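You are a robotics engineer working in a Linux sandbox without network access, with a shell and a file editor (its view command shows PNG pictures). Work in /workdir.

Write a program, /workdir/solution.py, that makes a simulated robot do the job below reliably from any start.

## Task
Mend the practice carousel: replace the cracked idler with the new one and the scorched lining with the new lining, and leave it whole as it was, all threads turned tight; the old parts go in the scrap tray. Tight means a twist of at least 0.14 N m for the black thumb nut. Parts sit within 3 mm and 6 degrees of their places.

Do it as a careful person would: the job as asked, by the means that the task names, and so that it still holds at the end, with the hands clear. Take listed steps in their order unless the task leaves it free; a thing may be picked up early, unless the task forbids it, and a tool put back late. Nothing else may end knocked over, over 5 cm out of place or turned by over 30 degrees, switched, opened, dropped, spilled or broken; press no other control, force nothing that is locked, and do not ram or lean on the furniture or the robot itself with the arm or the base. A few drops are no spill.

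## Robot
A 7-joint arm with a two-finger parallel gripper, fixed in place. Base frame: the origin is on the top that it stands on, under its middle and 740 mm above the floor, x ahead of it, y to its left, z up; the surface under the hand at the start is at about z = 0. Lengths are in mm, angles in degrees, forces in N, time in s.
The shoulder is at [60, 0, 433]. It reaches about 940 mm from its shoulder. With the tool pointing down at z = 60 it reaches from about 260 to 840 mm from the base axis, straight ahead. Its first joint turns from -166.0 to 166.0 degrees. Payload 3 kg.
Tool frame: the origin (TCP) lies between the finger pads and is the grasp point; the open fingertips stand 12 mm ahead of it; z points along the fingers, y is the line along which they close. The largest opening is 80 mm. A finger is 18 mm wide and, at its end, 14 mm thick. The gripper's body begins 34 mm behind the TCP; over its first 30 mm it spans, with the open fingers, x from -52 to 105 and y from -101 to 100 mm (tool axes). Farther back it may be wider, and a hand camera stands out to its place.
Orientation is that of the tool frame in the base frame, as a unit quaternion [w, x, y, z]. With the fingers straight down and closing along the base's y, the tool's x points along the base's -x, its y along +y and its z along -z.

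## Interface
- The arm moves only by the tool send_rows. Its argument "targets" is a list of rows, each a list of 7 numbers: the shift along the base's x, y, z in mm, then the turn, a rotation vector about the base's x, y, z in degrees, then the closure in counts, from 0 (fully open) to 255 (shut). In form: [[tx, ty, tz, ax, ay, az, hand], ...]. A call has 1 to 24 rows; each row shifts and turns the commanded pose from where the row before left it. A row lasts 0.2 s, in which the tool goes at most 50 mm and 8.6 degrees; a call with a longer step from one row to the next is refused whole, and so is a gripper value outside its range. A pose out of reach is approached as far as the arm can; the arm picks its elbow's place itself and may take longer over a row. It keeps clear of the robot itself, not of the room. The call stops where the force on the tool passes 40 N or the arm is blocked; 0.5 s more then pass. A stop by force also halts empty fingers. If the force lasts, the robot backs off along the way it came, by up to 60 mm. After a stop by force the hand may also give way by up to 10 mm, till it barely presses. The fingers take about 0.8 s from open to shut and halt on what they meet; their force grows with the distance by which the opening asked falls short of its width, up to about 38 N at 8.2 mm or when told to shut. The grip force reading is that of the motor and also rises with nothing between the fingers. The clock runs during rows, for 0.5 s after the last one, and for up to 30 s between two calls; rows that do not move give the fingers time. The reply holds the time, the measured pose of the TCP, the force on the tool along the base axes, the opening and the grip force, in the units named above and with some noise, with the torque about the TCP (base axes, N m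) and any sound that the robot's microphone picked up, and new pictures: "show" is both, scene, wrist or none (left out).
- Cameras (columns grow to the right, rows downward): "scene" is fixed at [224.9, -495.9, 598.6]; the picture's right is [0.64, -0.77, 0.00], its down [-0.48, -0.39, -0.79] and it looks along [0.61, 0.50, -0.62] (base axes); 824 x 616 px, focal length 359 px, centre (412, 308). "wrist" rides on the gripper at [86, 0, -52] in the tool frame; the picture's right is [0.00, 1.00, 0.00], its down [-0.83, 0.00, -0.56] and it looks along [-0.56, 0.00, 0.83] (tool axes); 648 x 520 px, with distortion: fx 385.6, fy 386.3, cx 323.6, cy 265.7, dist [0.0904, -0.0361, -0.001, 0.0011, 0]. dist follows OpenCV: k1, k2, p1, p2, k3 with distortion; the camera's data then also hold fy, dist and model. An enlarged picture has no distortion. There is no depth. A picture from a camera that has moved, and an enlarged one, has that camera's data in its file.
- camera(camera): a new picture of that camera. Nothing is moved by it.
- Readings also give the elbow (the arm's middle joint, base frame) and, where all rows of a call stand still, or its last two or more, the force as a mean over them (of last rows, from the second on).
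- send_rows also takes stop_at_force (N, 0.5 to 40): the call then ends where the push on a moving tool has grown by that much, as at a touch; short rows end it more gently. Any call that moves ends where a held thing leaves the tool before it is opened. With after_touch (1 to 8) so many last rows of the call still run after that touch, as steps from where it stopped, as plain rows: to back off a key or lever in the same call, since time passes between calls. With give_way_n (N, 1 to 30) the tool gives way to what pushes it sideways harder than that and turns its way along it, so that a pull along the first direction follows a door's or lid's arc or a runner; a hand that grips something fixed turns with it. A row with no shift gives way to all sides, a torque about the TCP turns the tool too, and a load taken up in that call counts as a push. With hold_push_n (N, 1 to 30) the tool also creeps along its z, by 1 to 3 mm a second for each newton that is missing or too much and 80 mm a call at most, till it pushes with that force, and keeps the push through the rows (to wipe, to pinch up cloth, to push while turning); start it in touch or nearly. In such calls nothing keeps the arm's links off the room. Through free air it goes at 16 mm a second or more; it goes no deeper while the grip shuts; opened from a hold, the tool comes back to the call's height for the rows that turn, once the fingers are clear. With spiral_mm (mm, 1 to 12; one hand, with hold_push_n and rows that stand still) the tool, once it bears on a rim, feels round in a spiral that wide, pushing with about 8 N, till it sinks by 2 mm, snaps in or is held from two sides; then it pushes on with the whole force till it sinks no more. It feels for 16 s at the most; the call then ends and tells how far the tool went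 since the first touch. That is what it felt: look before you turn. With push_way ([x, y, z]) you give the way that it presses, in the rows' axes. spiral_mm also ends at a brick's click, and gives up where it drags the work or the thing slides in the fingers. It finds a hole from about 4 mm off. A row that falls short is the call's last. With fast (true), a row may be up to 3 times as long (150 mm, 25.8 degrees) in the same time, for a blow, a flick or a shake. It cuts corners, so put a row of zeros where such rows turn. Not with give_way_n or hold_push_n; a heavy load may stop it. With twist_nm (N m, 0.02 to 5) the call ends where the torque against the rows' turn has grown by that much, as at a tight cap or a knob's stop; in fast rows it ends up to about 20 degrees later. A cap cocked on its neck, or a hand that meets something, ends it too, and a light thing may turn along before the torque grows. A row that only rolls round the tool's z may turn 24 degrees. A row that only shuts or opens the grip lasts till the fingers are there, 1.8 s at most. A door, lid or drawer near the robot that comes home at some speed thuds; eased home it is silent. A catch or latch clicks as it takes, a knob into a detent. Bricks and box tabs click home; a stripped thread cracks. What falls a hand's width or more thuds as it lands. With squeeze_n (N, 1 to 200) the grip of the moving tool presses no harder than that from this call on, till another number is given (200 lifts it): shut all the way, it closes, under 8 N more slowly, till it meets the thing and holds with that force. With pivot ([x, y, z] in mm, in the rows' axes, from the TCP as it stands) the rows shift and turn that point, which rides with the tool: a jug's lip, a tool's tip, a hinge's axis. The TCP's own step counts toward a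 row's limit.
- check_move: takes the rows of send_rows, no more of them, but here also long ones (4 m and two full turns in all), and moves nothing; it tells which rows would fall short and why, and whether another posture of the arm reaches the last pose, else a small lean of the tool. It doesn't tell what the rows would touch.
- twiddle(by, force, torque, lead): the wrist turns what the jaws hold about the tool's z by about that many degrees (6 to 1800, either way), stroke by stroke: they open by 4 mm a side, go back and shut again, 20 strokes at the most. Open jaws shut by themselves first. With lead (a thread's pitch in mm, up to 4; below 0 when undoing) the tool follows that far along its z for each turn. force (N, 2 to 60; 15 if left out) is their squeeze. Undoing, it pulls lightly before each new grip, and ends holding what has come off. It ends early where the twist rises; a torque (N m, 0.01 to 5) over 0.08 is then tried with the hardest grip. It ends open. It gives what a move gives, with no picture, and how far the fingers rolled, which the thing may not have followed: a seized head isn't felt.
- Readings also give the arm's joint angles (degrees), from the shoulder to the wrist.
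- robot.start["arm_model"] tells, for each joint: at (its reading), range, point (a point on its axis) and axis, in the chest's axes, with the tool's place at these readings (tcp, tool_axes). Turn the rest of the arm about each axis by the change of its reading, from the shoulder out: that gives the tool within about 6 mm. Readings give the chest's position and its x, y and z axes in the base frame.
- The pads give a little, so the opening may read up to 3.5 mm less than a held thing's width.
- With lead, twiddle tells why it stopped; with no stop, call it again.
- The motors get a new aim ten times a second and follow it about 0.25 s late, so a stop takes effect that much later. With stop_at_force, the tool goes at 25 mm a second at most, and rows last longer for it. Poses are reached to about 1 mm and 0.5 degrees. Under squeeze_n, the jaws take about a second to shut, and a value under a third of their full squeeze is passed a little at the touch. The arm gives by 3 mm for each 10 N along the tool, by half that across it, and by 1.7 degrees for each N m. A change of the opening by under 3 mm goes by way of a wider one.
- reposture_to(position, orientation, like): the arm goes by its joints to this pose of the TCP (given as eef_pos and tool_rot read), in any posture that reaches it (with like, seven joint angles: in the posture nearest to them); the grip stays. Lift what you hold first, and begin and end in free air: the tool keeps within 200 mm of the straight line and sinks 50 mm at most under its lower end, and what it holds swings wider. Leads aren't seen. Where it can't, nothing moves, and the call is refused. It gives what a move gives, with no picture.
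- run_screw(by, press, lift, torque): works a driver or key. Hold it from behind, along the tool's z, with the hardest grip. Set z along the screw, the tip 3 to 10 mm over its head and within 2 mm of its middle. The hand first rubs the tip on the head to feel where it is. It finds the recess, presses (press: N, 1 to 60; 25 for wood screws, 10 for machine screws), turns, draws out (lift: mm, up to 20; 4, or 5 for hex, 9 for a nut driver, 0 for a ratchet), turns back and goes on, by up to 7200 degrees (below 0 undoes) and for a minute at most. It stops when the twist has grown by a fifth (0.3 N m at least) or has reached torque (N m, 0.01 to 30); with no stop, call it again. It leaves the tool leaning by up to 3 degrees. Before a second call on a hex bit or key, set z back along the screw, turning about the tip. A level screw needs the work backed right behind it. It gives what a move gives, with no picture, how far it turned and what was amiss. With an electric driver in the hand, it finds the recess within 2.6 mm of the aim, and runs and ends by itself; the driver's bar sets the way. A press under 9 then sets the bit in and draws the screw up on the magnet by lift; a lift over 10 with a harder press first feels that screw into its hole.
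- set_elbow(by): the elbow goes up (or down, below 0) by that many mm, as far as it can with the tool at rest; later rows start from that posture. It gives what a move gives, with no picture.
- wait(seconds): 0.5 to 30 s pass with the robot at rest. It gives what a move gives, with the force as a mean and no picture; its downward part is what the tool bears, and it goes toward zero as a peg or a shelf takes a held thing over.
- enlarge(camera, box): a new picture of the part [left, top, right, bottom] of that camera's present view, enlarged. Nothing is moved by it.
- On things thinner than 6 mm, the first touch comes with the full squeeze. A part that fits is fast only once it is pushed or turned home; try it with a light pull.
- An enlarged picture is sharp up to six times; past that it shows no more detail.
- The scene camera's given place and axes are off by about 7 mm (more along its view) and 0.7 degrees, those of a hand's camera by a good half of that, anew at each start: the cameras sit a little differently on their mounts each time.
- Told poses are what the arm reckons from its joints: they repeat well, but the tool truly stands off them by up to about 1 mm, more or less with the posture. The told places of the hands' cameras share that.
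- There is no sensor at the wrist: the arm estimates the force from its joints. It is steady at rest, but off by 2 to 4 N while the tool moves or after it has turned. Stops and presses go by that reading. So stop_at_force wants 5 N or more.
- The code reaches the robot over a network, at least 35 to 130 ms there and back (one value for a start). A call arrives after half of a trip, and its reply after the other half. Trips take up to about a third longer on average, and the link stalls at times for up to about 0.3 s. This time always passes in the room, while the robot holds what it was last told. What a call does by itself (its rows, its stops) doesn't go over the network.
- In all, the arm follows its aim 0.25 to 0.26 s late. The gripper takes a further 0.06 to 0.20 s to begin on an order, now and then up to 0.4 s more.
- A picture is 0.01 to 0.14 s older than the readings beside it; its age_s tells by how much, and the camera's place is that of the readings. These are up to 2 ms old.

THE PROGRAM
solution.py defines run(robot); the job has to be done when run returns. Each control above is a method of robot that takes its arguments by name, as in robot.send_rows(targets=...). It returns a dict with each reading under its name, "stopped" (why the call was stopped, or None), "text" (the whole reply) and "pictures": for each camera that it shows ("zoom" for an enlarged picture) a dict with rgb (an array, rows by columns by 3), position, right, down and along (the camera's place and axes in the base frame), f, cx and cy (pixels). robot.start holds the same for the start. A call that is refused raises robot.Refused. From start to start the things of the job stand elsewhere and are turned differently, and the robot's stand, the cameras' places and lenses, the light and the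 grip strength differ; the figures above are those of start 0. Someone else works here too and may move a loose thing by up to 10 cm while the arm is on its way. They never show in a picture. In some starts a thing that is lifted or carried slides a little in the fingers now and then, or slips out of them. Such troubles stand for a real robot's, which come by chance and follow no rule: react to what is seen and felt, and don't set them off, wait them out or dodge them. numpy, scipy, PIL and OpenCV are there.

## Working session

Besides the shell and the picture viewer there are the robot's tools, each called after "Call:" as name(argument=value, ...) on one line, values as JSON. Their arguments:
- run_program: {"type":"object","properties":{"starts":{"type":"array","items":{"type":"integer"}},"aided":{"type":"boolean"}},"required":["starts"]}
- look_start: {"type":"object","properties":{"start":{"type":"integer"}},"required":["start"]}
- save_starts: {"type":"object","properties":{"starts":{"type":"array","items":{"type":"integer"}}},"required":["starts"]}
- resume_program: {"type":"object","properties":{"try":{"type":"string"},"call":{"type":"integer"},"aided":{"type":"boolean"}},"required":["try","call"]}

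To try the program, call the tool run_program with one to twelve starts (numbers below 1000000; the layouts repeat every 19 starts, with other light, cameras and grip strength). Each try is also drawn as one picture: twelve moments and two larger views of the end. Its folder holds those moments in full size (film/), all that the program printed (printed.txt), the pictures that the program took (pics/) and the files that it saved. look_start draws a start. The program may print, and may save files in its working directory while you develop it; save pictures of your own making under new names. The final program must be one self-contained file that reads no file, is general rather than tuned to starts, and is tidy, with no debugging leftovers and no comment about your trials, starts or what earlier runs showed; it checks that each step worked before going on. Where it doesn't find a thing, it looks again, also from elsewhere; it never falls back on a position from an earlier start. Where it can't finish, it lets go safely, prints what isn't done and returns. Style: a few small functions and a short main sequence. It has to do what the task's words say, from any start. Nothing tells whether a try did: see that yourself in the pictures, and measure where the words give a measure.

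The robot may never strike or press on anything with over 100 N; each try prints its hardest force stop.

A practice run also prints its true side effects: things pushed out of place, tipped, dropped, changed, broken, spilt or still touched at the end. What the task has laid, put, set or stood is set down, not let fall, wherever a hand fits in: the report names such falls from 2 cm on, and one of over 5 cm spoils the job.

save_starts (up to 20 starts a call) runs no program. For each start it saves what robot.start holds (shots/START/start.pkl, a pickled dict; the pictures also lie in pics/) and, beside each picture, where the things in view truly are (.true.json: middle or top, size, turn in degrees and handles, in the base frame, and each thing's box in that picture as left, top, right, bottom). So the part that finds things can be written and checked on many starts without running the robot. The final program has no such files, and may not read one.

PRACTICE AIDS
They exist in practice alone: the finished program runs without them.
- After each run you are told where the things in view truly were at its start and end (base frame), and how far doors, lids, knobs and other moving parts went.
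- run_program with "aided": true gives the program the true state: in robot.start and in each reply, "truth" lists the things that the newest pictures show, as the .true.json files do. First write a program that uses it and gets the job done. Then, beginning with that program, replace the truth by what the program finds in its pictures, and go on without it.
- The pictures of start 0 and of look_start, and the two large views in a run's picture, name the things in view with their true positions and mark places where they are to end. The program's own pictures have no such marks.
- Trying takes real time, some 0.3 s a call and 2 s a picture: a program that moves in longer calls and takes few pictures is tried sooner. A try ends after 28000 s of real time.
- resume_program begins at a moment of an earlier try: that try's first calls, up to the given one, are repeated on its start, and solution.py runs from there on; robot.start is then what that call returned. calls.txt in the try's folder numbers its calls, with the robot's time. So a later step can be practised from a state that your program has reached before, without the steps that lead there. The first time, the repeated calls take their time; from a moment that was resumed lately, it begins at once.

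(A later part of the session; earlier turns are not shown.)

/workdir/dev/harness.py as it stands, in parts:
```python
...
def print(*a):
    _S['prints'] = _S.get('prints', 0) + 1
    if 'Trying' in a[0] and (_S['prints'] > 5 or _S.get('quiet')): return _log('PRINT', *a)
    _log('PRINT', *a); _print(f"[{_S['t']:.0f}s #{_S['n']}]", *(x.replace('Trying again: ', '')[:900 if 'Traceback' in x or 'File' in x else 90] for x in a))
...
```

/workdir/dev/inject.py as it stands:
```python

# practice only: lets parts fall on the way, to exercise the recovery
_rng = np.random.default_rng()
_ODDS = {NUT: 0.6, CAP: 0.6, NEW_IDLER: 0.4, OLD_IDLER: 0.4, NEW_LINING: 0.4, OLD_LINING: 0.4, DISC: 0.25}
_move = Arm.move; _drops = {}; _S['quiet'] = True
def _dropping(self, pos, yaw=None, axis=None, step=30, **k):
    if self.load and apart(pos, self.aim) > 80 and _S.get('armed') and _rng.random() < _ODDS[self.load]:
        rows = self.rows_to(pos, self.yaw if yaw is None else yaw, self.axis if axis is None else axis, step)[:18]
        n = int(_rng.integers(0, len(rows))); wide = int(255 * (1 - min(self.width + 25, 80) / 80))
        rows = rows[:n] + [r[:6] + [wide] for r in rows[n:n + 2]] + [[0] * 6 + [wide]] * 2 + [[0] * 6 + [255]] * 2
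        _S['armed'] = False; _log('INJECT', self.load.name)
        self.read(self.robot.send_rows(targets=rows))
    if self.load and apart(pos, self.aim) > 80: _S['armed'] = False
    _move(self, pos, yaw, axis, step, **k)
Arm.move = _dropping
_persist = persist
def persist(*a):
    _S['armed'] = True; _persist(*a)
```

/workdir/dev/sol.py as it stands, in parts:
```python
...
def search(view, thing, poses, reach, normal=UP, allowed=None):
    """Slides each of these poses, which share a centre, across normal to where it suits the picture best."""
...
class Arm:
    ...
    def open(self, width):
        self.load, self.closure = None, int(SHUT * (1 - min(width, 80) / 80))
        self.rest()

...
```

Call:
run_program(starts=[9,12,27,28,51,38,21,32,44,54], aided=true)

```text
start 9: the program ran to its end; ended at 1059 s after 564 calls; force stops 0; side effects: none; picture: runs/024_start9/film.png
truly, at the start (base frame, mm): new idler middle [800.0, 126.0, 14.0], turned -154.0 degrees; new lining middle [714.0, 146.0, 22.0], turned 17.0 degrees; carousel disc middle [550.0, 280.0, 86.0], turned 0.0 degrees; black thumb nut middle [550.0, 280.0, 108.0], turned 0.0 degrees; scrap tray top [820.0, 360.0, 4.0], turned 0.0 degrees
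truly, at the end (base frame, mm): drive wheel middle [550.0, 281.0, 52.0], turned 0.0 degrees; new idler middle [673.0, 176.0, 16.0], turned -80.0 degrees; new lining middle [679.0, 195.0, 18.0], turned 106.0 degrees; carousel disc middle [553.0, 61.0, 13.0], turned 7.0 degrees; idler cap middle [426.0, 140.0, 7.0], turned 8.0 degrees; black thumb nut middle [378.0, 237.0, 8.0], turned -56.0 degrees; cracked idler middle [778.0, 360.0, 19.0], turned 111.0 degrees; scorched lining middle [775.0, 361.0, 8.0], turned 27.0 degrees; scrap tray top [819.0, 359.0, 4.0], turned 0.0 degrees; spares board middle [751.0, 158.0, 13.0], turned 17.0 degrees; scrap tray middle [819.0, 359.0, 15.0], turned 0.0 degrees
[1055s #563] Stopped, as it failed too often. Not done: fit the new idler; fit the idler cap; fit the n

start 12: the program ran to its end; ended at 879 s after 453 calls; force stops 2, the hardest at 40 N; side effects: none; picture: runs/024_start12/film.png
truly, at the start (base frame, mm): new idler middle [752.0, 50.0, 7.0], turned -115.0 degrees; new lining middle [556.0, 62.0, 22.0], turned -8.0 degrees; carousel disc middle [400.0, 180.0, 86.0], turned 0.0 degrees; black thumb nut middle [400.0, 180.0, 108.0], turned 0.0 degrees; scrap tray top [670.0, 260.0, 4.0], turned 0.0 degrees
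truly, at the end (base frame, mm): 
[870s #449] Stopped, as it failed too often. Not done: fit the idler cap; fit the new lining; fit the

start 27: the program ran to its end; ended at 860 s after 509 calls; force stops 0; side effects: spinner clip on the floor; picture: runs/024_start27/film.png
truly, at the start (base frame, mm): new idler middle [811.0, 204.0, 14.0], turned -178.0 degrees; new lining middle [704.0, 155.0, 22.0], turned 25.0 degrees; carousel disc middle [450.0, 280.0, 86.0], turned 0.0 degrees; black thumb nut middle [450.0, 280.0, 108.0], turned 0.0 degrees; scrap tray top [720.0, 360.0, 4.0], turned 0.0 degrees; spares board middle [739.0, 171.0, 13.0], turned 25.0 degrees
truly, at the end (base frame, mm): drive wheel middle [450.0, 280.0, 52.0], turned 0.0 degrees; new idler middle [811.0, 204.0, 14.0], turned -178.0 degrees; new lining middle [704.0, 155.0, 22.0], turned 25.0 degrees; carousel disc middle [582.0, -18.0, 13.0], turned -1.0 degrees; black thumb nut middle [474.0, 79.0, 8.0], turned 55.0 degrees; cracked idler middle [495.0, 280.0, 46.0], turned 0.0 degrees; scorched lining middle [693.0, 362.0, 8.0], turned 51.0 degrees; scrap tray top [720.0, 360.0, 4.0], turned 0.0 degrees; scrap tray middle [720.0, 360.0, 15.0], turned 0.0 degrees; spares board middle [739.0, 171.0, 13.0], turned 25.0 degrees; leaflet middle [356.0, 584.0, 133.0], turned 0.0 degrees
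[858s #508] Stopped, as it failed too often. Not done: take off the idler cap; scrap the cracked idler

start 28: the program ran to its end; ended at 564 s after 246 calls; force stops 0; side effects: spinner nut on the floor; picture: runs/024_start28/film.png
truly, at the start (base frame, mm): new idler middle [800.0, 126.0, 14.0], turned -154.0 degrees; new lining middle [714.0, 146.0, 22.0], turned 17.0 degrees; carousel disc middle [550.0, 280.0, 86.0], turned 0.0 degrees; black thumb nut middle [550.0, 280.0, 108.0], turned 0.0 degrees; scrap tray top [820.0, 360.0, 4.0], turned 0.0 degrees; leaflet middle [559.0, 568.0, 133.0], turned 3.0 degrees
truly, at the end (base frame, mm): new idler middle [800.0, 126.0, 14.0], turned -154.0 degrees; new lining middle [714.0, 146.0, 22.0], turned 17.0 degrees; carousel disc middle [550.0, 280.0, 86.0], turned 0.0 degrees; scrap tray top [820.0, 360.0, 4.0], turned 0.0 degrees
[561s #244] Stopped, as it failed too often. Not done: take off the thumb nut; take off the disc; scra

start 51: the program ran to its end; ended at 1450 s after 746 calls; force stops 0; side effects: spinner idler worn was dropped, not set down; picture: runs/024_start51/film.png
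truly, at the start (base frame, mm): new idler middle [673.0, 100.0, 13.0], turned 117.0 degrees; new lining middle [603.0, 31.0, 22.0], turned 15.0 degrees; carousel disc middle [450.0, 180.0, 86.0], turned 0.0 degrees; black thumb nut middle [450.0, 180.0, 108.0], turned 0.0 degrees; scrap tray top [720.0, 260.0, 4.0], turned 0.0 degrees; leaflet middle [332.0, 443.0, 133.0], turned 8.0 degrees; scrap tray middle [720.0, 260.0, 15.0], turned 0.0 degrees
truly, at the end (base frame, mm): drive wheel middle [449.0, 180.0, 52.0], turned 6.0 degrees; new idler middle [495.0, 180.0, 46.0], turned 165.0 degrees; new lining middle [603.0, 31.0, 22.0], turned 15.0 degrees; carousel disc middle [678.0, -119.0, 13.0], turned -5.0 degrees; idler cap middle [506.0, 126.0, 43.0], turned 169.0 degrees; black thumb nut middle [454.0, 9.0, 8.0], turned 32.0 degrees; cracked idler middle [724.0, 258.0, 18.0], turned 105.0 degrees; scorched lining middle [694.0, 262.0, 8.0], turned 53.0 degrees; scrap tray top [720.0, 260.0, 4.0], turned 0.0 degrees; spares board middle [640.0, 40.0, 13.0], turned 14.0 degrees; scrap tray middle [720.0, 260.0, 15.0], turned 0.0 degrees; leaflet middle [331.0, 450.0, 133.0], turned 9.0 degrees
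[1442s #742] Stopped, as it failed too often. Not done: fit the idler cap; fit the new lining; fit the

start 38: the program ran to its end; ended at 1012 s after 496 calls; force stops 0; side effects: none; picture: runs/024_start38/film.png
truly, at the start (base frame, mm): new idler middle [702.0, -284.0, 7.0], turned 14.0 degrees; new lining middle [587.0, -318.0, 22.0], turned -30.0 degrees; carousel disc middle [622.0, -156.0, 86.0], turned -45.0 degrees; black thumb nut middle [622.0, -156.0, 108.0], turned -45.0 degrees; scrap tray top [870.0, -290.0, 4.0], turned -45.0 degrees; spares board middle [620.0, -337.0, 13.0], turned -30.0 degrees
truly, at the end (base frame, mm): carousel disc middle [622.0, -156.0, 86.0], turned -48.0 degrees; black thumb nut middle [622.0, -156.0, 108.0], turned -168.0 degrees; cracked idler middle [839.0, -255.0, 19.0], turned -18.0 degrees; scorched lining middle [838.0, -256.0, 8.0], turned -22.0 degrees; scrap tray top [866.0, -288.0, 4.0], turned -45.0 degrees; spares board middle [620.0, -337.0, 13.0], turned -30.0 degrees; leaflet middle [841.0, 35.0, 133.0], turned -48.0 degrees; scrap tray middle [866.0, -288.0, 15.0], turned -45.0 degrees
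[1007s #495] The carousel is mended.

start 21: the program ran to its end; ended at 942 s after 501 calls; force stops 0; side effects: none; picture: runs/024_start21/film.png
truly, at the start (base frame, mm): new idler middle [872.0, 162.0, 7.0], turned -148.0 degrees; new lining middle [703.0, 95.0, 22.0], turned 20.0 degrees; carousel disc middle [500.0, 180.0, 86.0], turned 0.0 degrees; black thumb nut middle [500.0, 180.0, 108.0], turned 0.0 degrees; scrap tray top [770.0, 260.0, 4.0], turned 0.0 degrees; leaflet middle [440.0, 410.0, 133.0], turned -2.0 degrees
truly, at the end (base frame, mm): drive wheel middle [500.0, 179.0, 52.0], turned 0.0 degrees; new idler middle [872.0, 162.0, 7.0], turned -148.0 degrees; new lining middle [703.0, 95.0, 22.0], turned 20.0 degrees; carousel disc middle [568.0, -89.0, 13.0], turned -11.0 degrees; idler cap middle [632.0, 39.0, 7.0], turned 25.0 degrees; black thumb nut middle [457.0, 24.0, 8.0], turned -142.0 degrees; cracked idler middle [798.0, 259.0, 11.0], turned 19.0 degrees; scorched lining middle [744.0, 260.0, 8.0], turned 40.0 degrees; scrap tray top [771.0, 260.0, 4.0], turned 0.0 degrees; scrap tray middle [771.0, 260.0, 15.0], turned 0.0 degrees; spares board middle [738.0, 108.0, 13.0], turned 20.0 degrees
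[937s #500] Stopped, as it failed too often. Not done: fit the new idler; fit the idler cap; fit the n

start 32: the program ran to its end; ended at 1893 s after 927 calls; force stops 0; side effects: none; picture: runs/024_start32/film.png
truly, at the start (base frame, mm): new idler middle [673.0, 100.0, 13.0], turned 117.0 degrees; new lining middle [603.0, 31.0, 22.0], turned 15.0 degrees; carousel disc middle [450.0, 180.0, 86.0], turned 0.0 degrees; black thumb nut middle [450.0, 180.0, 108.0], turned 0.0 degrees; scrap tray top [720.0, 260.0, 4.0], turned 0.0 degrees; leaflet middle [332.0, 443.0, 133.0], turned 8.0 degrees; scrap tray middle [720.0, 260.0, 15.0], turned 0.0 degrees
truly, at the end (base frame, mm): drive wheel middle [450.0, 180.0, 52.0], turned 0.0 degrees; new idler middle [495.0, 180.0, 46.0], turned 93.0 degrees; new lining middle [603.0, 31.0, 22.0], turned 15.0 degrees; carousel disc middle [677.0, -122.0, 13.0], turned -12.0 degrees; idler cap middle [487.0, 171.0, 62.0], turned -5.0 degrees; black thumb nut middle [455.0, 8.0, 8.0], turned 27.0 degrees; cracked idler middle [744.0, 261.0, 11.0], turned 20.0 degrees; scorched lining middle [690.0, 262.0, 8.0], turned 41.0 degrees; scrap tray top [721.0, 260.0, 4.0], turned 0.0 degrees; spares board middle [640.0, 40.0, 13.0], turned 15.0 degrees; scrap tray middle [721.0, 260.0, 15.0], turned 0.0 degrees; leaflet middle [332.0, 443.0, 133.0], turned 8.0 degrees
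[1886s #923] Stopped, as it failed too often. Not done: fit the idler cap; fit the new lining; fit the

start 44: the program ran to its end; ended at 1355 s after 682 calls; force stops 0; side effects: spinner lining worn was dropped, not set down; picture: runs/024_start44/film.png
truly, at the start (base frame, mm): new idler middle [766.0, 203.0, 14.0], turned -3.0 degrees; new lining middle [660.0, 180.0, 22.0], turned -12.0 degrees; carousel disc middle [400.0, 230.0, 86.0], turned 0.0 degrees; black thumb nut middle [400.0, 230.0, 108.0], turned 0.0 degrees; scrap tray top [670.0, 310.0, 4.0], turned 0.0 degrees; leaflet middle [309.0, 463.0, 133.0], turned 6.0 degrees; scrap tray middle [670.0, 310.0, 15.0], turned 0.0 degrees
truly, at the end (base frame, mm): carousel disc middle [400.0, 230.0, 86.0], turned 15.0 degrees; black thumb nut middle [400.0, 230.0, 108.0], turned 72.0 degrees; cracked idler middle [695.0, 311.0, 11.0], turned 37.0 degrees; scorched lining middle [629.0, 291.0, 8.0], turned 83.0 degrees; scrap tray top [670.0, 310.0, 4.0], turned 0.0 degrees; leaflet middle [309.0, 463.0, 133.0], turned 6.0 degrees; scrap tray middle [670.0, 310.0, 15.0], turned 0.0 degrees; spares board middle [697.0, 173.0, 13.0], turned -13.0 degrees
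[1350s #681] The carousel is mended.

start 54: the program ran to its end; ended at 1119 s after 685 calls; force stops 3, the hardest at 47 N; side effects: spinner lining worn was dropped, not set down; spinner idler worn was dropped, not set down; picture: runs/024_start54/film.png
truly, at the start (base frame, mm): new idler middle [677.0, 222.0, 12.0], turned 101.0 degrees; new lining middle [641.0, 148.0, 22.0], turned 28.0 degrees; carousel disc middle [450.0, 280.0, 86.0], turned 0.0 degrees; black thumb nut middle [450.0, 280.0, 108.0], turned 0.0 degrees; scrap tray top [720.0, 360.0, 4.0], turned 0.0 degrees
truly, at the end (base frame, mm): carousel disc middle [450.0, 280.0, 86.0], turned -5.0 degrees; black thumb nut middle [465.0, 178.0, 8.0], turned 16.0 degrees; cracked idler middle [669.0, 347.0, 11.0], turned 25.0 degrees; scorched lining middle [624.0, 325.0, 25.0], turned 26.0 degrees; scrap tray top [721.0, 360.0, 4.0], turned 1.0 degrees; spares board middle [674.0, 165.0, 13.0], turned 28.0 degrees; scrap tray middle [721.0, 360.0, 15.0], turned 1.0 degrees; leaflet middle [329.0, 557.0, 133.0], turned 5.0 degrees
[1114s #684] Stopped, as it failed too often. Not done: fit and tighten the thumb nut.
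```

```bash
cd /workdir/dev; cat > drops.py <<'E'
import sys,re,glob,collections
for r in sorted(glob.glob(f'../runs/{sys.argv[1]}*')):
    L=[re.sub(r'\s+',' ',l) for l in open(r+'/log.txt')]; print('==',r[8:],L[-1][:60])
    for i,l in enumerate(L):
        if 'slipped' in l:
            name=re.search('again: the (.*) slipped',l).group(1)
            pos=next((re.search(r'rows (\[[^\]]*\])',x).group(1) for x in L[i-1:i] if 'rows' in x),'')
            ins=[]
            for x in L[i+1:]:
                if 'inspect '+name in x: ins.append(x)
                elif 'roomiest' in x or 'inspect' in x or 'PRINT' in x: break
            print('  ',l.split()[1],'inj' if any('INJECT' in x for x in L[i-2:i]) else 'REAL',name,pos,len(ins),ins[-1].split('->')[1][:-6] if ins else '')
    print('    ',dict(collections.Counter(re.sub(r'\[.*\]','',l.split('again: ')[1])[:60] for l in L if 'Trying again' in l and 'slipped' not in l)))
E
python3 drops.py 024
```

```text
== 024_start12  874.8 #451 send_rows [688.9 -48.2 125.3] w 26.6 F [-0.4, 0.
   #73 inj thumb nut [425.0 72.6 160.5] 3  [437.3 -19.8 3.4] tilt 16.8 sc 0.61 | err [-0.7 0.2 -4.6] ttilt 180
   #291 inj idler cap [503.6 166.6 148.3] 4  [429.6 15.3 18.6] tilt 86.0 sc 0.70 | err [-0.4 -1.7 9.6] ttilt 86
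     {'something keeps the fingers from the idler cap. ': 1, "the fingers didn't close round the idler cap. ": 2, "the arm didn't get to : out of reach. ": 9}
== 024_start21  937.0 #500 PRINT Stopped, as it failed too often. Not done:
     {'something keeps the fingers from the new idler. ': 14}
== 024_start27  857.5 #508 PRINT Stopped, as it failed too often. Not done:
   #69 inj thumb nut [462.9 174.7 156.9] 3  [474.6 80.2 2.8] tilt 15.9 sc 0.62 | err [ 0.6 1.2 -5.2] ttilt 180
   #155 inj scorched lining [631.5 332.9 183.9] 1  [601.2 324.4 3.9] tilt 0.5 sc 0.79 | err [-0.8 2.4 -0.1] ttilt 0
   #226 inj idler cap [484.7 256.4 147.7] 9  [505.2 262.5 76.6] tilt 1.6 sc 0.36 | err [ 95.2 522.5 803.6] ttilt 88
     {'the idler cap is no longer where it was. ': 13}
== 024_start28  561.3 #244 PRINT Stopped, as it failed too often. Not done:
   #67 inj thumb nut [444.2 252.3 158.9] 13  [ 41.4 -223.5 34.8] tilt 86.2 sc 0.11 | err [ 471.4 -256.5 758.8] ttilt 90
     {"the arm didn't get to : out of reach. ": 13}
== 024_start32 1887.3 #924 send_rows [493.6 176.2 76.0] w 17.1 F [1.2, 1.2,
   #69 inj thumb nut  2  [452.3 130.3 89.8] tilt 0.5 sc 0.70 | err [ 0.3 -1.7 0.8] ttilt 0
   #196 inj idler cap [509.4 40.7 147.8] 2  [520.9 82.1 7.4] tilt 1.1 sc 0.94 | err [-0.1 -0.9 0.4] ttilt 180
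   #266 inj new idler [645.8 71.3 148.2] 2  [699.3 59.4 20.9] tilt 23.3 sc 0.97 | err [-0.7 -0.6 -0.1] ttilt 157
   #360 inj idler cap [509.8 122.5 147.9] 1  [510.6 117.9 36.9] tilt 6.8 sc 0.80 | err [-1.4 2.9 -6.1] ttilt 180
     {"the idler cap didn't go down its pin. ": 13}
== 024_start38 1007.4 #495 PRINT The carousel is mended. 
   #67 inj thumb nut  2  [ 569.0 -124.4 89.7] tilt 0.1 sc 0.75 | err [-1.0 1.6 0.7] ttilt 0
   #187 inj idler cap [481.4 11.3 146.9] 1  [483.1 9.9 4.8] tilt 3.7 sc 0.95 | err [ 0.1 2.9 -2.2] ttilt 0
   #329 inj new lining [ 609.7 -207.7 147.8] 2  [ 601.7 -249.5 39.9] tilt 0.0 sc 0.96 | err [-0.3 1.5 -0.1] ttilt 0
     {}
== 024_start44 1350.3 #681 PRINT The carousel is mended. 
   #66 inj thumb nut  2  [421.2 206.4 88.2] tilt 0.9 sc 0.59 | err [ 0.2 2.4 -0.8] ttilt 0
   #117 inj disc  2  [608.1 43.1 21.3] tilt 5.2 sc 0.90 | err [1.1 1.1 0.3] ttilt 5
   #142 REAL disc  0 
   #198 inj scorched lining  1  [629.1 292.5 7.8] tilt 0.4 sc 0.85 | err [ 0.1 1.5 -0.2] ttilt 0
   #235 inj idler cap [517.5 205.1 148.4] 2  [ 393.2 -114.1 9.9] tilt 37.2 sc 0.55 | err [-0.8 0.9 0.9] ttilt 88
   #276 inj cracked idler  2  [445.8 231.1 46.1] tilt 0.4 sc 0.82 | err [0.8 1.1 0.1] ttilt 0
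   #566 inj disc  2  [569.6 81.0 24.7] tilt 7.6 sc 0.89 | err [ 0.6 2.0 -0.3] ttilt 7
     {"the arm didn't get to : stopped in row 1: the held thing lef": 1}
== 024_start51 1443.6 #743 send_rows [496.6 177.5 76.5] w 17.1 F [-1.1, 1.6
   #69 inj thumb nut  2  [450.1 97.0 88.4] tilt 1.0 sc 0.74 | err [-0.9 1.0 0.4] ttilt 1
   #188 inj idler cap [510.8 35.2 147.4] 1  [506.9 66.7 5.7] tilt 3.9 sc 0.95 | err [-1.1 1.7 -1.3] ttilt 0
   #218 inj cracked idler [718.0 260.5 199.3] 1  [723.0 259.5 17.9] tilt 25.8 sc 0.88 | err [-1.0 1.5 -0.1] ttilt 26
   #247 inj new idler [646.8 75.4 148.7] 2  [672.8 94.2 14.1] tilt 25.7 sc 0.96 | err [-1.2 1.2 0.1] ttilt 154
   #277 REAL new idler [673.3 94.1 136.5] 2  [649.2 145.7 7.0] tilt 0.1 sc 0.98 | err [-0.8 0.7 0.0] ttilt 0
   #341 inj idler cap  3  [405.3 347.4 7.2] tilt 1.0 sc 0.94 | err [-0.7 1.4 0.2] ttilt 180
     {'something keeps the fingers from the idler cap. ': 7, "the idler cap didn't go down its pin. ": 6}
== 024_start54 1114.5 #684 PRINT Stopped, as it failed too often. Not done:
   #66 inj thumb nut  2  [462.8 200.2 88.3] tilt 0.3 sc 0.77 | err [ 0.8 -0.8 -0.7] ttilt 0
   #150 inj scorched lining [658.5 338.7 189.2] 3  [622.2 326.2 24.2] tilt 55.5 sc 0.79 | err [ 1.2 -0.8 -0.8] ttilt 55
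   #214 inj idler cap [247.0 347.1 147.5] 1  [274.6 338.5 8.5] tilt 0.8 sc 0.97 | err [ 1.6 -0.5 1.5] ttilt 0
   #239 inj cracked idler [697.8 359.2 199.9] 1  [669.1 346.3 10.8] tilt 0.1 sc 0.92 | err [ 1.1 -0.7 -0.2] ttilt 0
   #291 inj new idler  2  [581.9 333.3 7.1] tilt 0.0 sc 0.97 | err [ 0.9 -0.7 0.1] ttilt 0
   #470 inj thumb nut [461.3 201.8 148.7] 1  [466.3 176.8 8.7] tilt 0.5 sc 0.65 | err [ 1.3 -1.2 0.7] ttilt 0
     {"the fingers didn't close round the new idler. ": 1, 'something keeps the fingers from the thumb nut. ': 5, "the arm didn't get to : stopped in row 8: the force on the t": 4, "the arm didn't get to : stopped in row 7: the force on the t": 4}
== 024_start9 1054.8 #563 PRINT Stopped, as it failed too often. Not done:
   #67 inj thumb nut  2  [490.8 264.4 88.8] tilt 1.6 sc 0.66 | err [ 0.8 0.4 -0.2] ttilt 0
   #217 inj cracked idler [702.4 308.9 189.2] 1  [701.7 306.3 7.5] tilt 0.2 sc 0.87 | err [0.7 0.3 0.5] ttilt 0
   #287 inj new idler  12  [675.9 170.1 10.6] tilt 65.8 sc 0.45 | err [ 2.9 -5.9 -5.4] ttilt 33
     {'the new idler is no longer where it was. ': 13}
```

```bash
cd /workdir/dev && wc -l vis.py arm.py job.py harness.py inject.py && cat vis.py
```

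```text
  432 vis.py
  167 arm.py
  396 job.py
   72 harness.py
   18 inject.py
 1085 total
"""Mends the practice carousel: takes it apart, scraps the idler and the lining, fits the new ones and closes it.

Things are found by fitting their outlines to pictures from the wrist. Each step first looks where its part is,
and is repeated until a look shows the part where it belongs. Lengths are in mm, angles in degrees.
"""
from collections import namedtuple
from contextlib import suppress
from dataclasses import dataclass, field, replace

import cv2
import numpy as np
from scipy.spatial.transform import Rotation

# ---------------------------------------------------------------- geometry

UP = np.array([0.0, 0.0, 1.0])


def unit(v):
    return v / np.maximum(np.linalg.norm(v, axis=-1, keepdims=True), 1e-9)


def heading(degrees):
    """The level unit vector at that angle from the base's x."""
    a = np.radians(degrees)
    return np.stack([np.cos(a), np.sin(a), 0 * a], axis=-1)


def leaning(degrees, toward):
    return np.cos(np.radians(degrees)) * UP + np.sin(np.radians(degrees)) * heading(toward)


def bearing(v):
    return np.degrees(np.arctan2(v[1], v[0]))


def angle(a, b):
    return np.degrees(np.arccos(np.clip(np.dot(a, b), -1, 1)))


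def wrap(degrees, near=0.0):
    return (degrees - near + 180) % 360 - 180 + near


def at(point, z):
    return np.array([point[0], point[1], z], float)


def apart(a, b):
    return np.linalg.norm((a - b)[..., :2], axis=-1)


@dataclass
class Pose:
    """Where a thing's middle is, its upward axis, the way of its length, and how well the pictures bear that out."""
    centre: np.ndarray
    axis: np.ndarray = field(default_factory=UP.copy)
    way: np.ndarray = field(default_factory=lambda: heading(0))
    score: float = 0.0


def likeliest(poses):
    return sorted(poses, key=lambda pose: -pose.score)


# ---------------------------------------------------------------- the things of the job

@dataclass(frozen=True)
class Round:
    """A round part, in heights over its middle: drums (radius, foot, top) and further rings (radius, height).

    It is gripped by its first drum, with the TCP at the height grip, and looked for at tilts of up to tumble.
    """
    name: str
    drums: tuple
    rings: tuple = ()
    colour: tuple = None
    grip: float = 0
    tumble: float = 180

    radius = property(lambda self: self.drums[0][0])
    height = property(lambda self: -2 * min(drum[1] for drum in self.drums))
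    span = property(lambda self: max(self.drums)[0])

    def outline(self, pose, eye):
        """Points on the edges that show from eye, and the way that each edge runs."""
        side = unit(np.cross(pose.axis, eye - pose.centre + 1e-3))
        frame = np.array([np.cross(side, pose.axis), side, pose.axis])
        eye, points, ways = frame @ (eye - pose.centre), [], []
        for radius, height in [(drum[0], z) for drum in self.drums for z in drum[1:]] + list(self.rings):
            round_about = np.linspace(0, 360, int(16 * radius ** 0.5), endpoint=False)
            points.append(radius * heading(round_about) + height * UP)
            ways.append(heading(round_about + 90))
        for radius, foot, top in self.drums:
            limb = np.degrees(np.arccos(min(1, radius / eye[0])))
            for z in np.linspace(foot + 1, top - 1, int((top - foot) * unit(eye)[0] * (limb > 0))):
                points.append(radius * heading(np.array([limb, -limb])) + z * UP)
                ways.append([UP, UP])
        points, ways = np.concatenate(points), np.concatenate(ways)
        x, y, z = (points + np.array([0.5, 2, 5, 9, 14, 20])[:, None, None] * unit(eye - points)).T
        hidden = np.any([(np.hypot(x, y) < r) & (foot < z) & (z < top) for r, foot, top in self.drums], axis=(0, 2))
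        return pose.centre + points[~hidden] @ frame, ways[~hidden] @ frame

    def skin(self, pose):
        """Points that show the part's colour from any side."""
        radius, foot, top = max(self.drums)
        ring = 0.8 * radius * heading(np.arange(0, 360, 20)) + (0.8 * top + 0.2 * foot) * UP
        return pose.centre + tipping(pose.axis).apply(ring)

    def rest(self, axis):
        """How high its middle is over what bears it."""
        return max(radius * np.hypot(*axis[:2]) - z * axis[2] for radius, *ends in self.drums for z in ends)

    def standing(self, centre):
        return [Pose(centre)]

    def lying(self, pose):
        """Poses with that centre and the axis turned every way."""
        return [Pose(pose.centre, leaning(tilt, toward))
                for tilt in (0, 14, 28, 48, 68, 90, 112, 135, 158, 180) if tilt <= self.tumble
                for toward in np.arange(0, 360, 360 / round(1 + 13 * np.sin(np.radians(tilt)) ** 0.7))]

    def outside(self, pose, points):
        """How far these points are outside its rim; below 0 inside."""
        return apart(points, pose.centre) - self.span

    def relief(self, pose, points):
        """Its height at these points, falling off steeply round it."""
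        return np.max([pose.centre[2] + top - 4 * np.maximum(apart(points, pose.centre) - radius - 2, 0)
                       for radius, _, top in self.drums], axis=0)


@dataclass(frozen=True)
class Oblong:
    """An oblong thing that lies flat; a hollow one has only walls."""
    name: str
    size: tuple
    height: float
    colour: tuple = None
    hollow: bool = False

    @property
    def span(self):
        return np.hypot(*self.size) / 2

    def axes(self, pose):
        return np.array([pose.way, np.cross(UP, pose.way)])

    def outline(self, pose, eye):
        corners = np.array([[1, 1], [-1, 1], [-1, -1], [1, -1]]) * self.size / 2 @ self.axes(pose)
        sides = np.roll(corners, 1, axis=0) - corners
        points = np.concatenate([corners + share * sides for share in np.linspace(0.08, 0.92, 30)])
        return pose.centre + points + self.height / 2 * UP, np.tile(unit(sides), (30, 1))

    def skin(self, pose):
        return pose.centre + 0.7 * (self.outline(pose, None)[0] - pose.centre)

    def standing(self, centre):
        return [Pose(centre, way=heading(toward)) for toward in range(0, 180, 5)]

    def lying(self, pose):
        return [pose]

    def outside(self, pose, points):
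        """How far these points are outside its rim; below 0 inside."""
        return np.max(abs((points - pose.centre) @ self.axes(pose).T) - np.array(self.size) / 2, axis=-1)

    def relief(self, pose, points):
        gap = self.outside(pose, points)
        return self.height - 4 * np.maximum((abs(gap + 2) - 2 if self.hollow else gap) - 2, 0)


NUT = Round("thumb nut", ((12.4, -3.4, 8), (7, -8, -3.4)), ((3.6, 8), (3.6, -8)), (24, 24, 23), grip=6)
DISC = Round("disc", ((19.9, -5, 13), (90.2, -13, -5)), ((5.5, 13),), (172, 172, 158), grip=9, tumble=50)
CAP = Round("idler cap", ((8.9, -7, 6.1),), ((2.8, -7),), (40, 62, 100), grip=7)
NEW_LINING = Round("new lining", ((27, -4, 4),), ((5.5, 4), (5.5, -4)), (130, 96, 53), grip=9.5, tumble=90)
NEW_IDLER = Round("new idler", ((17.9, -7, 7),), ((11.4, 7), (4.7, 7), (11.4, -7), (4.7, -7)), (138, 51, 29), grip=8,
                  tumble=90)
OLD_LINING = replace(NEW_LINING, name="scorched lining", colour=(47, 39, 31))
OLD_IDLER = replace(NEW_IDLER, name="cracked idler", colour=(85, 80, 68))
WHEEL = Round("drive wheel", ((27, -13, 13),))
SPINDLE = Round("spindle", ((5, -56, 56),))
BASE = Oblong("base", (200, 160), 36)
TRAY = Oblong("scrap tray", (180, 120), 30, (104, 47, 40), hollow=True)
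BOARD = Oblong("spares board", (150, 80), 6, (160, 132, 88))

SEAT = {OLD_IDLER: 46, NEW_IDLER: 46, CAP: 61, WHEEL: 52, SPINDLE: 56, OLD_LINING: 69, NEW_LINING: 69, DISC: 86,
        NUT: 108}
IDLER_OFFSET = WHEEL.radius + NEW_IDLER.radius


def tipping(axis):
    """The least turn that takes the upright to axis."""
    return Rotation.from_rotvec(unit(np.cross(UP, axis + [1e-6, 0, 0])) * angle(UP, axis), degrees=True)


# ---------------------------------------------------------------- pictures

class View:
    """A picture with its camera. mount is the camera's error, as a shift and a turn; gain evens out the light."""

    def __init__(self, picture, mount, rows=None, gain=1):
        self.picture = picture
        self.rgb = cv2.GaussianBlur(np.float32(picture["rgb"][:rows] * gain), (0, 0), 0.8)
        self.size = np.array(self.rgb.shape[1::-1])
        self.focal = np.array([picture["f"], picture.get("fy", picture["f"])])
        self.middle = np.array([picture["cx"], picture["cy"]]) - 0.5
        self.lens = np.array(picture.get("dist", np.zeros(5)), float)
        self.remount(mount)

    def remount(self, mount):
        told = np.array([self.picture[k] for k in ("right", "down", "along")])
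        self.eye = self.picture["position"] + mount[:3] @ told
        self.axes = Rotation.from_rotvec(mount[3:], degrees=True).as_matrix() @ told

    def project(self, points):
        p = (points - self.eye) @ self.axes.T
        x, y = (p[..., i] / np.maximum(p[..., 2], 1) for i in (0, 1))
        k1, k2, p1, p2, k3 = self.lens
        r2 = np.minimum(x * x + y * y, 1.3)
        k = 1 + r2 * (k1 + r2 * (k2 + r2 * k3)) + 2 * np.clip(p1 * y + p2 * x, -0.01, 0.01)
        return np.stack([x * k + p2 * r2, y * k + p1 * r2], -1) * self.focal + self.middle

    def ground(self):
        """The point of the table in the middle of the picture."""
        return self.eye - self.axes[2] * self.eye[2] / self.axes[2, 2]

    def scale(self, point):
        """Pixels per mm at this point."""
        return self.focal[0] / max((point - self.eye) @ self.axes[2], 20)

    def shows(self, pixels):
        return np.all((pixels > 3) & (pixels < self.size - 4), axis=-1)

    def flatten(self, origin, normal, reach, cell):
        """The picture laid onto a plane: its colours, the cells' places, which cells show, and the plane's axes."""
        plane = tipping(normal).apply(np.eye(3)[:2])
        ticks = np.arange(-int(reach / cell), int(reach / cell) + 1) * cell
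        places = origin + np.stack(np.meshgrid(ticks, ticks), -1) @ plane
        pixels = self.project(places)
        blur = min(0.35 * cell * self.focal[0] / np.linalg.norm(origin - self.eye), 8)
        return sample(cv2.GaussianBlur(self.rgb, (0, 0), blur), pixels), places, self.shows(pixels), plane


def sample(image, pixels):
    grid = np.clip(pixels, -9, 9999).astype(np.float32).reshape(-1, pixels.shape[-2], 2)
    values = cv2.remap(image, grid, None, cv2.INTER_LINEAR, borderMode=cv2.BORDER_REPLICATE)
    return values.reshape(pixels.shape[:-1] + image.shape[2:])


def tone(rgb):
    return np.log(np.asarray(rgb, np.float32) + 20)


def likeness(rgb, colour):
    """From 0 to 1: whether rgb may be that colour, in the shade or paled by a gleam. None stands for any colour."""
    if colour is None:
        return np.ones_like(rgb[..., 0])
    level = rgb @ np.full((3, 1), 1 / 3, np.float32)
    tint, own = rgb - level, np.float32(colour) - np.float32(colour).mean()
    depth = np.clip(tint @ own / (own @ own + 1e-6), 0.5, 1.5)
    miss = (tint - depth[..., None] * own) / (level + 20)
    shade = np.log((level[..., 0] + 20) / (np.float32(colour).mean() + 20))
    return np.exp(-np.square(np.square(miss / 0.14) @ np.ones(3, np.float32)) - np.square(np.square(shade / 0.9)))


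def trace(view, points, ways):
    """Where edges fall in the picture, and the directions across them."""
    pixels = view.project(points)
    return pixels, unit(view.project(points + 0.1 * ways) - pixels)[..., ::-1] * [1, -1]


def evidence(view, thing, pose):
    """From 0 to 1: how much of the thing's outline lies on edges that run its way, with its colour inside."""
    pixels, across = trace(view, *thing.outline(pose, view.eye))
    rarity = 1 / np.square(np.square(across @ across.T)).sum(1)
    across = across * max(1, 0.25 * view.scale(pose.centre))
    cross, along = (((tone(sample(view.rgb, pixels + d)) - tone(sample(view.rgb, pixels - d))) ** 2).sum(-1)
                    for d in (across, across[:, ::-1] * [1, -1]))
    weight = rarity * view.shows(pixels)
    edges = weight @ ((cross - along) / (cross + along + 0.004)) / max(weight.sum(), 0.7 * rarity.sum())
    skin = view.project(thing.skin(pose))
    colour = likeness(sample(view.rgb, skin), thing.colour) @ view.shows(skin) / max(view.shows(skin).sum(), 1)
    return edges * min(1, 0.45 + colour)


def nearest_edges(view, points, ways, reach):
    """For each outline point: the picture's edge within reach, the direction across it and its weight."""
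    pixels, across = trace(view, points, ways)
    span = max(reach * view.scale(points.mean(0)), 2.0)
    steps = np.linspace(-span, span, 25)
    profile = sample(view.rgb, pixels[:, None] + steps[:, None] * across[:, None])
    profile /= profile.mean(1, keepdims=True) + 20
    slope = np.linalg.norm(profile[:, 2:] - profile[:, :-2], axis=-1) / max(span / 6, 1) ** 0.5
    left, mid, right = slope[:, :-2], slope[:, 1:-1], slope[:, 2:]
    merit = (mid >= left) * (mid > right) * mid ** 2 / (mid ** 2 + 0.006) * np.exp(-(steps[2:-2] / span) ** 2)
    best = np.arange(len(points)), merit.argmax(1)
    between = 0.5 * (right - left)[best] / np.maximum((2 * mid - left - right)[best], 1e-6)
    shift = steps[2:-2][best[1]] + np.clip(between, -1, 1) * span / 12
    return pixels + shift[:, None] * across, across / view.scale(points.mean(0)), merit[best] * view.shows(pixels)


def robust_step(misses, weight, reach, stiffness):
    """The change that brings misses(change) to nought, heedless of outliers; stiffness holds each number back."""
    change = np.zeros(len(stiffness))
    now = misses(change)
    slopes = np.stack([(misses(d * 0.01) - now) / 0.01 for d in np.eye(len(change))], 1)
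    for spread in (0.5, 0.3, 0.2, 0.15):
        w = weight / (1 + ((now + slopes @ change) / (spread * reach)) ** 2) ** 2
        change = -np.linalg.solve(slopes.T @ (slopes * w[:, None]) + np.diag(stiffness), slopes.T @ (w * now))
    return change


FAINT, SEEN, SURE = 0.2, 0.35, 0.55
FREE = (0.01, 0.01, 0.01, 0.003, 0.003, 0.003)
UNTURNED = (0.01, 0.01, 0.01, 1e9, 1e9, 1e9)
LEVEL = (0.01, 0.01, 1e9, 1e9, 1e9, 0.003)


def fit(views, thing, pose, stiffness=FREE, reaches=(3, 2, 2, 1.2, 1.2, 0.7, 0.7)):
    """Draws a thing's outline onto the edges in the pictures, starting from pose."""
    for reach in reaches:
        outlines = [thing.outline(pose, view.eye) for view in views]
        edges = [nearest_edges(view, *outline, reach) for view, outline in zip(views, outlines)]

        def misses(change):
            return np.concatenate([
                ((view.project(points + change[:3] + np.cross(np.radians(change[3:]), points - pose.centre))
                  - found) * across).sum(1) for view, (points, _), (found, across, _) in zip(views, outlines, edges)])

        change = robust_step(misses, np.concatenate([edge[2] for edge in edges]), reach, stiffness)
        turn = Rotation.from_rotvec(change[3:], degrees=True)
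        pose = Pose(pose.centre + change[:3], turn.apply(pose.axis), turn.apply(pose.way))
    return replace(pose, score=np.mean([evidence(view, thing, pose) for view in views]))


def straightened(views, part, pose, axis):
    """The pose refitted with the expected axis, unless the pictures speak against that."""
    straight = fit(views, part, replace(pose, axis=axis), UNTURNED, (1.5, 1, 0.7, 0.7))
    return straight if straight.score > 0.88 * pose.score and angle(pose.axis, axis) < 12 else pose


def edge_field(rgb):
    """Each cell's edge direction as a doubled angle, so that light-to-dark counts like dark-to-light."""
    gx, gy = cv2.Sobel(tone(rgb), -1, 1, 0) / 4, cv2.Sobel(tone(rgb), -1, 0, 1) / 4
    xx, yy, xy = (gx * gx).sum(-1), (gy * gy).sum(-1), (gx * gy).sum(-1)
    return [cv2.GaussianBlur(part / (xx + yy + 0.01), (0, 0), 0.8) for part in (xx - yy, 2 * xy)]


def search(view, thing, poses, reach, normal=UP, allowed=None):
    """Slides each of these poses, which share a centre, across normal to where it suits the picture best."""
    size = thing.span + thing.height
    cell = max(0.7, size / 45, reach / 200)
    half = int(2 * size / cell)
    origin = poses[0].centre + normal * thing.height / 2
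    rgb, places, seen, plane = view.flatten(origin, normal, reach + size, cell)
    edges, colour = edge_field(rgb), likeness(rgb, thing.colour)
    within = (np.linalg.norm(places - origin, axis=-1) <= reach) & (allowed(places) if allowed else True)

    def on_plane(points):
        rays = points - view.eye
        return (view.eye + rays * ((origin - view.eye) @ normal / (rays @ normal))[:, None] - origin) @ plane.T

    def mean_at(image, spots, weights=1.0):
        cells = np.clip(np.round(spots / cell).astype(int), -half, half)
        middle = abs(cells).max()
        stencil = np.zeros((2 * middle + 1,) * 2, np.float32)
        np.add.at(stencil, tuple(cells.T[::-1] + middle), weights / len(spots))
        return cv2.filter2D(image * seen, -1, stencil, borderType=cv2.BORDER_CONSTANT)

    found = []
    for pose in poses:
        points, ways = thing.outline(pose, view.eye)
        spots, skin = on_plane(points), on_plane(thing.skin(pose))
        x, y = unit(on_plane(points + 0.1 * ways) - spots).T
        shape = mean_at(edges[0], spots, y * y - x * x) + mean_at(edges[1], spots, -2 * x * y)
        inside = mean_at(colour, skin) / np.maximum(mean_at(np.ones_like(colour), skin), 0.5)
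        match = within * inside * (shape + 0.15 * (1 - mean_at(colour, 2 * skin - skin.mean(0))))
        _, score, _, (column, row) = cv2.minMaxLoc(match)
        found.append(replace(pose, centre=places[row, column] + pose.centre - origin, score=score))
    return likeliest(found)


def settle(view, thing, pose, reach):
    """The pose near this one that accounts for the most edges in the picture, however the thing lies."""
    if isinstance(thing, Oblong):
        return fit([view], thing, pose, LEVEL, (8, 6, 4, 3, 2))
    ray = unit(view.eye - pose.centre)
    pose = replace(pose, centre=pose.centre + ray / ray[2] * max(thing.rest(pose.axis) - pose.centre[2], 0))
    fits = [fit([view], thing, start) for start in [pose] + search(view, thing, thing.lying(pose), reach, ray)[:6]]
    return max(fits, key=lambda fitted: max(fitted.score - FAINT, 0) ** 1.5 * len(thing.outline(fitted, view.eye)[0]))


def sightings(views, thing, centres, reach, allowed=None):
    """Where the thing may be, within reach of any of centres(view); the likeliest first."""
    rough = [(search(view, thing, thing.standing(centre), reach, UP, allowed)[0], view)
             for view in views for centre in centres(view)]
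    rough.sort(key=lambda pair: -pair[0].score)
    return likeliest(settle(view, thing, pose, 0.6 * thing.span) for pose, view in rough[:2 + len(views)])


def white_balance(views, disc):
    """The gain that gives the disc its own colour in these pictures."""
    spots = [(view, view.project(DISC.skin(disc))) for view in views]
    return DISC.colour / np.median(np.concatenate([sample(view.rgb, p)[view.shows(p)] for view, p in spots]), axis=0)


def calibrate(views, centre):
    """The wrist camera's mount error and the spindle's place, from pictures all round the closed carousel."""
    outlines = []
    for view in views:
        starts = [search(view, DISC, [Pose(at(centre, SEAT[DISC] + z))], 30)[0] for z in range(-12, 13, 4)]
        starts = [fit([view], DISC, start, UNTURNED, (30, 20, 14, 9, 6, 4)) for start in starts]
        disc = likeliest(fit([view], DISC, start) for start in starts)[0]
        nut = fit([view], NUT, replace(disc, centre=disc.centre + (SEAT[NUT] - SEAT[DISC]) * UP), LEVEL, (1.5, 1))
        if disc.score < SEEN:
            raise Setback("the carousel doesn't show from close by")
        for part, pose in ((DISC, disc), (NUT, nut)):
            points, ways = part.outline(pose, view.eye)
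            shape = tipping(pose.axis).inv().apply(points - pose.centre) + at(centre, SEAT[part])
            outlines.append((view, 6 if part is NUT else 8, shape, *nearest_edges(view, points, ways, 1)))

    def misses(change):
        for view in views:
            view.remount((found + change)[:6])
        return np.concatenate([((view.project(shape + at((found + change)[first:], 0)) - edge) * across).sum(1)
                               for view, first, shape, edge, across, _ in outlines])

    found, weight = np.zeros(10), np.concatenate([outline[-1] for outline in outlines])
    for reach in (30, 4, 1.5):
        found = found + robust_step(misses, weight, reach, [0.05] * 3 + [5] * 3 + [0.001] * 4)
    return found[:6], at(centre, 0) + at(found[6:], 0)
```

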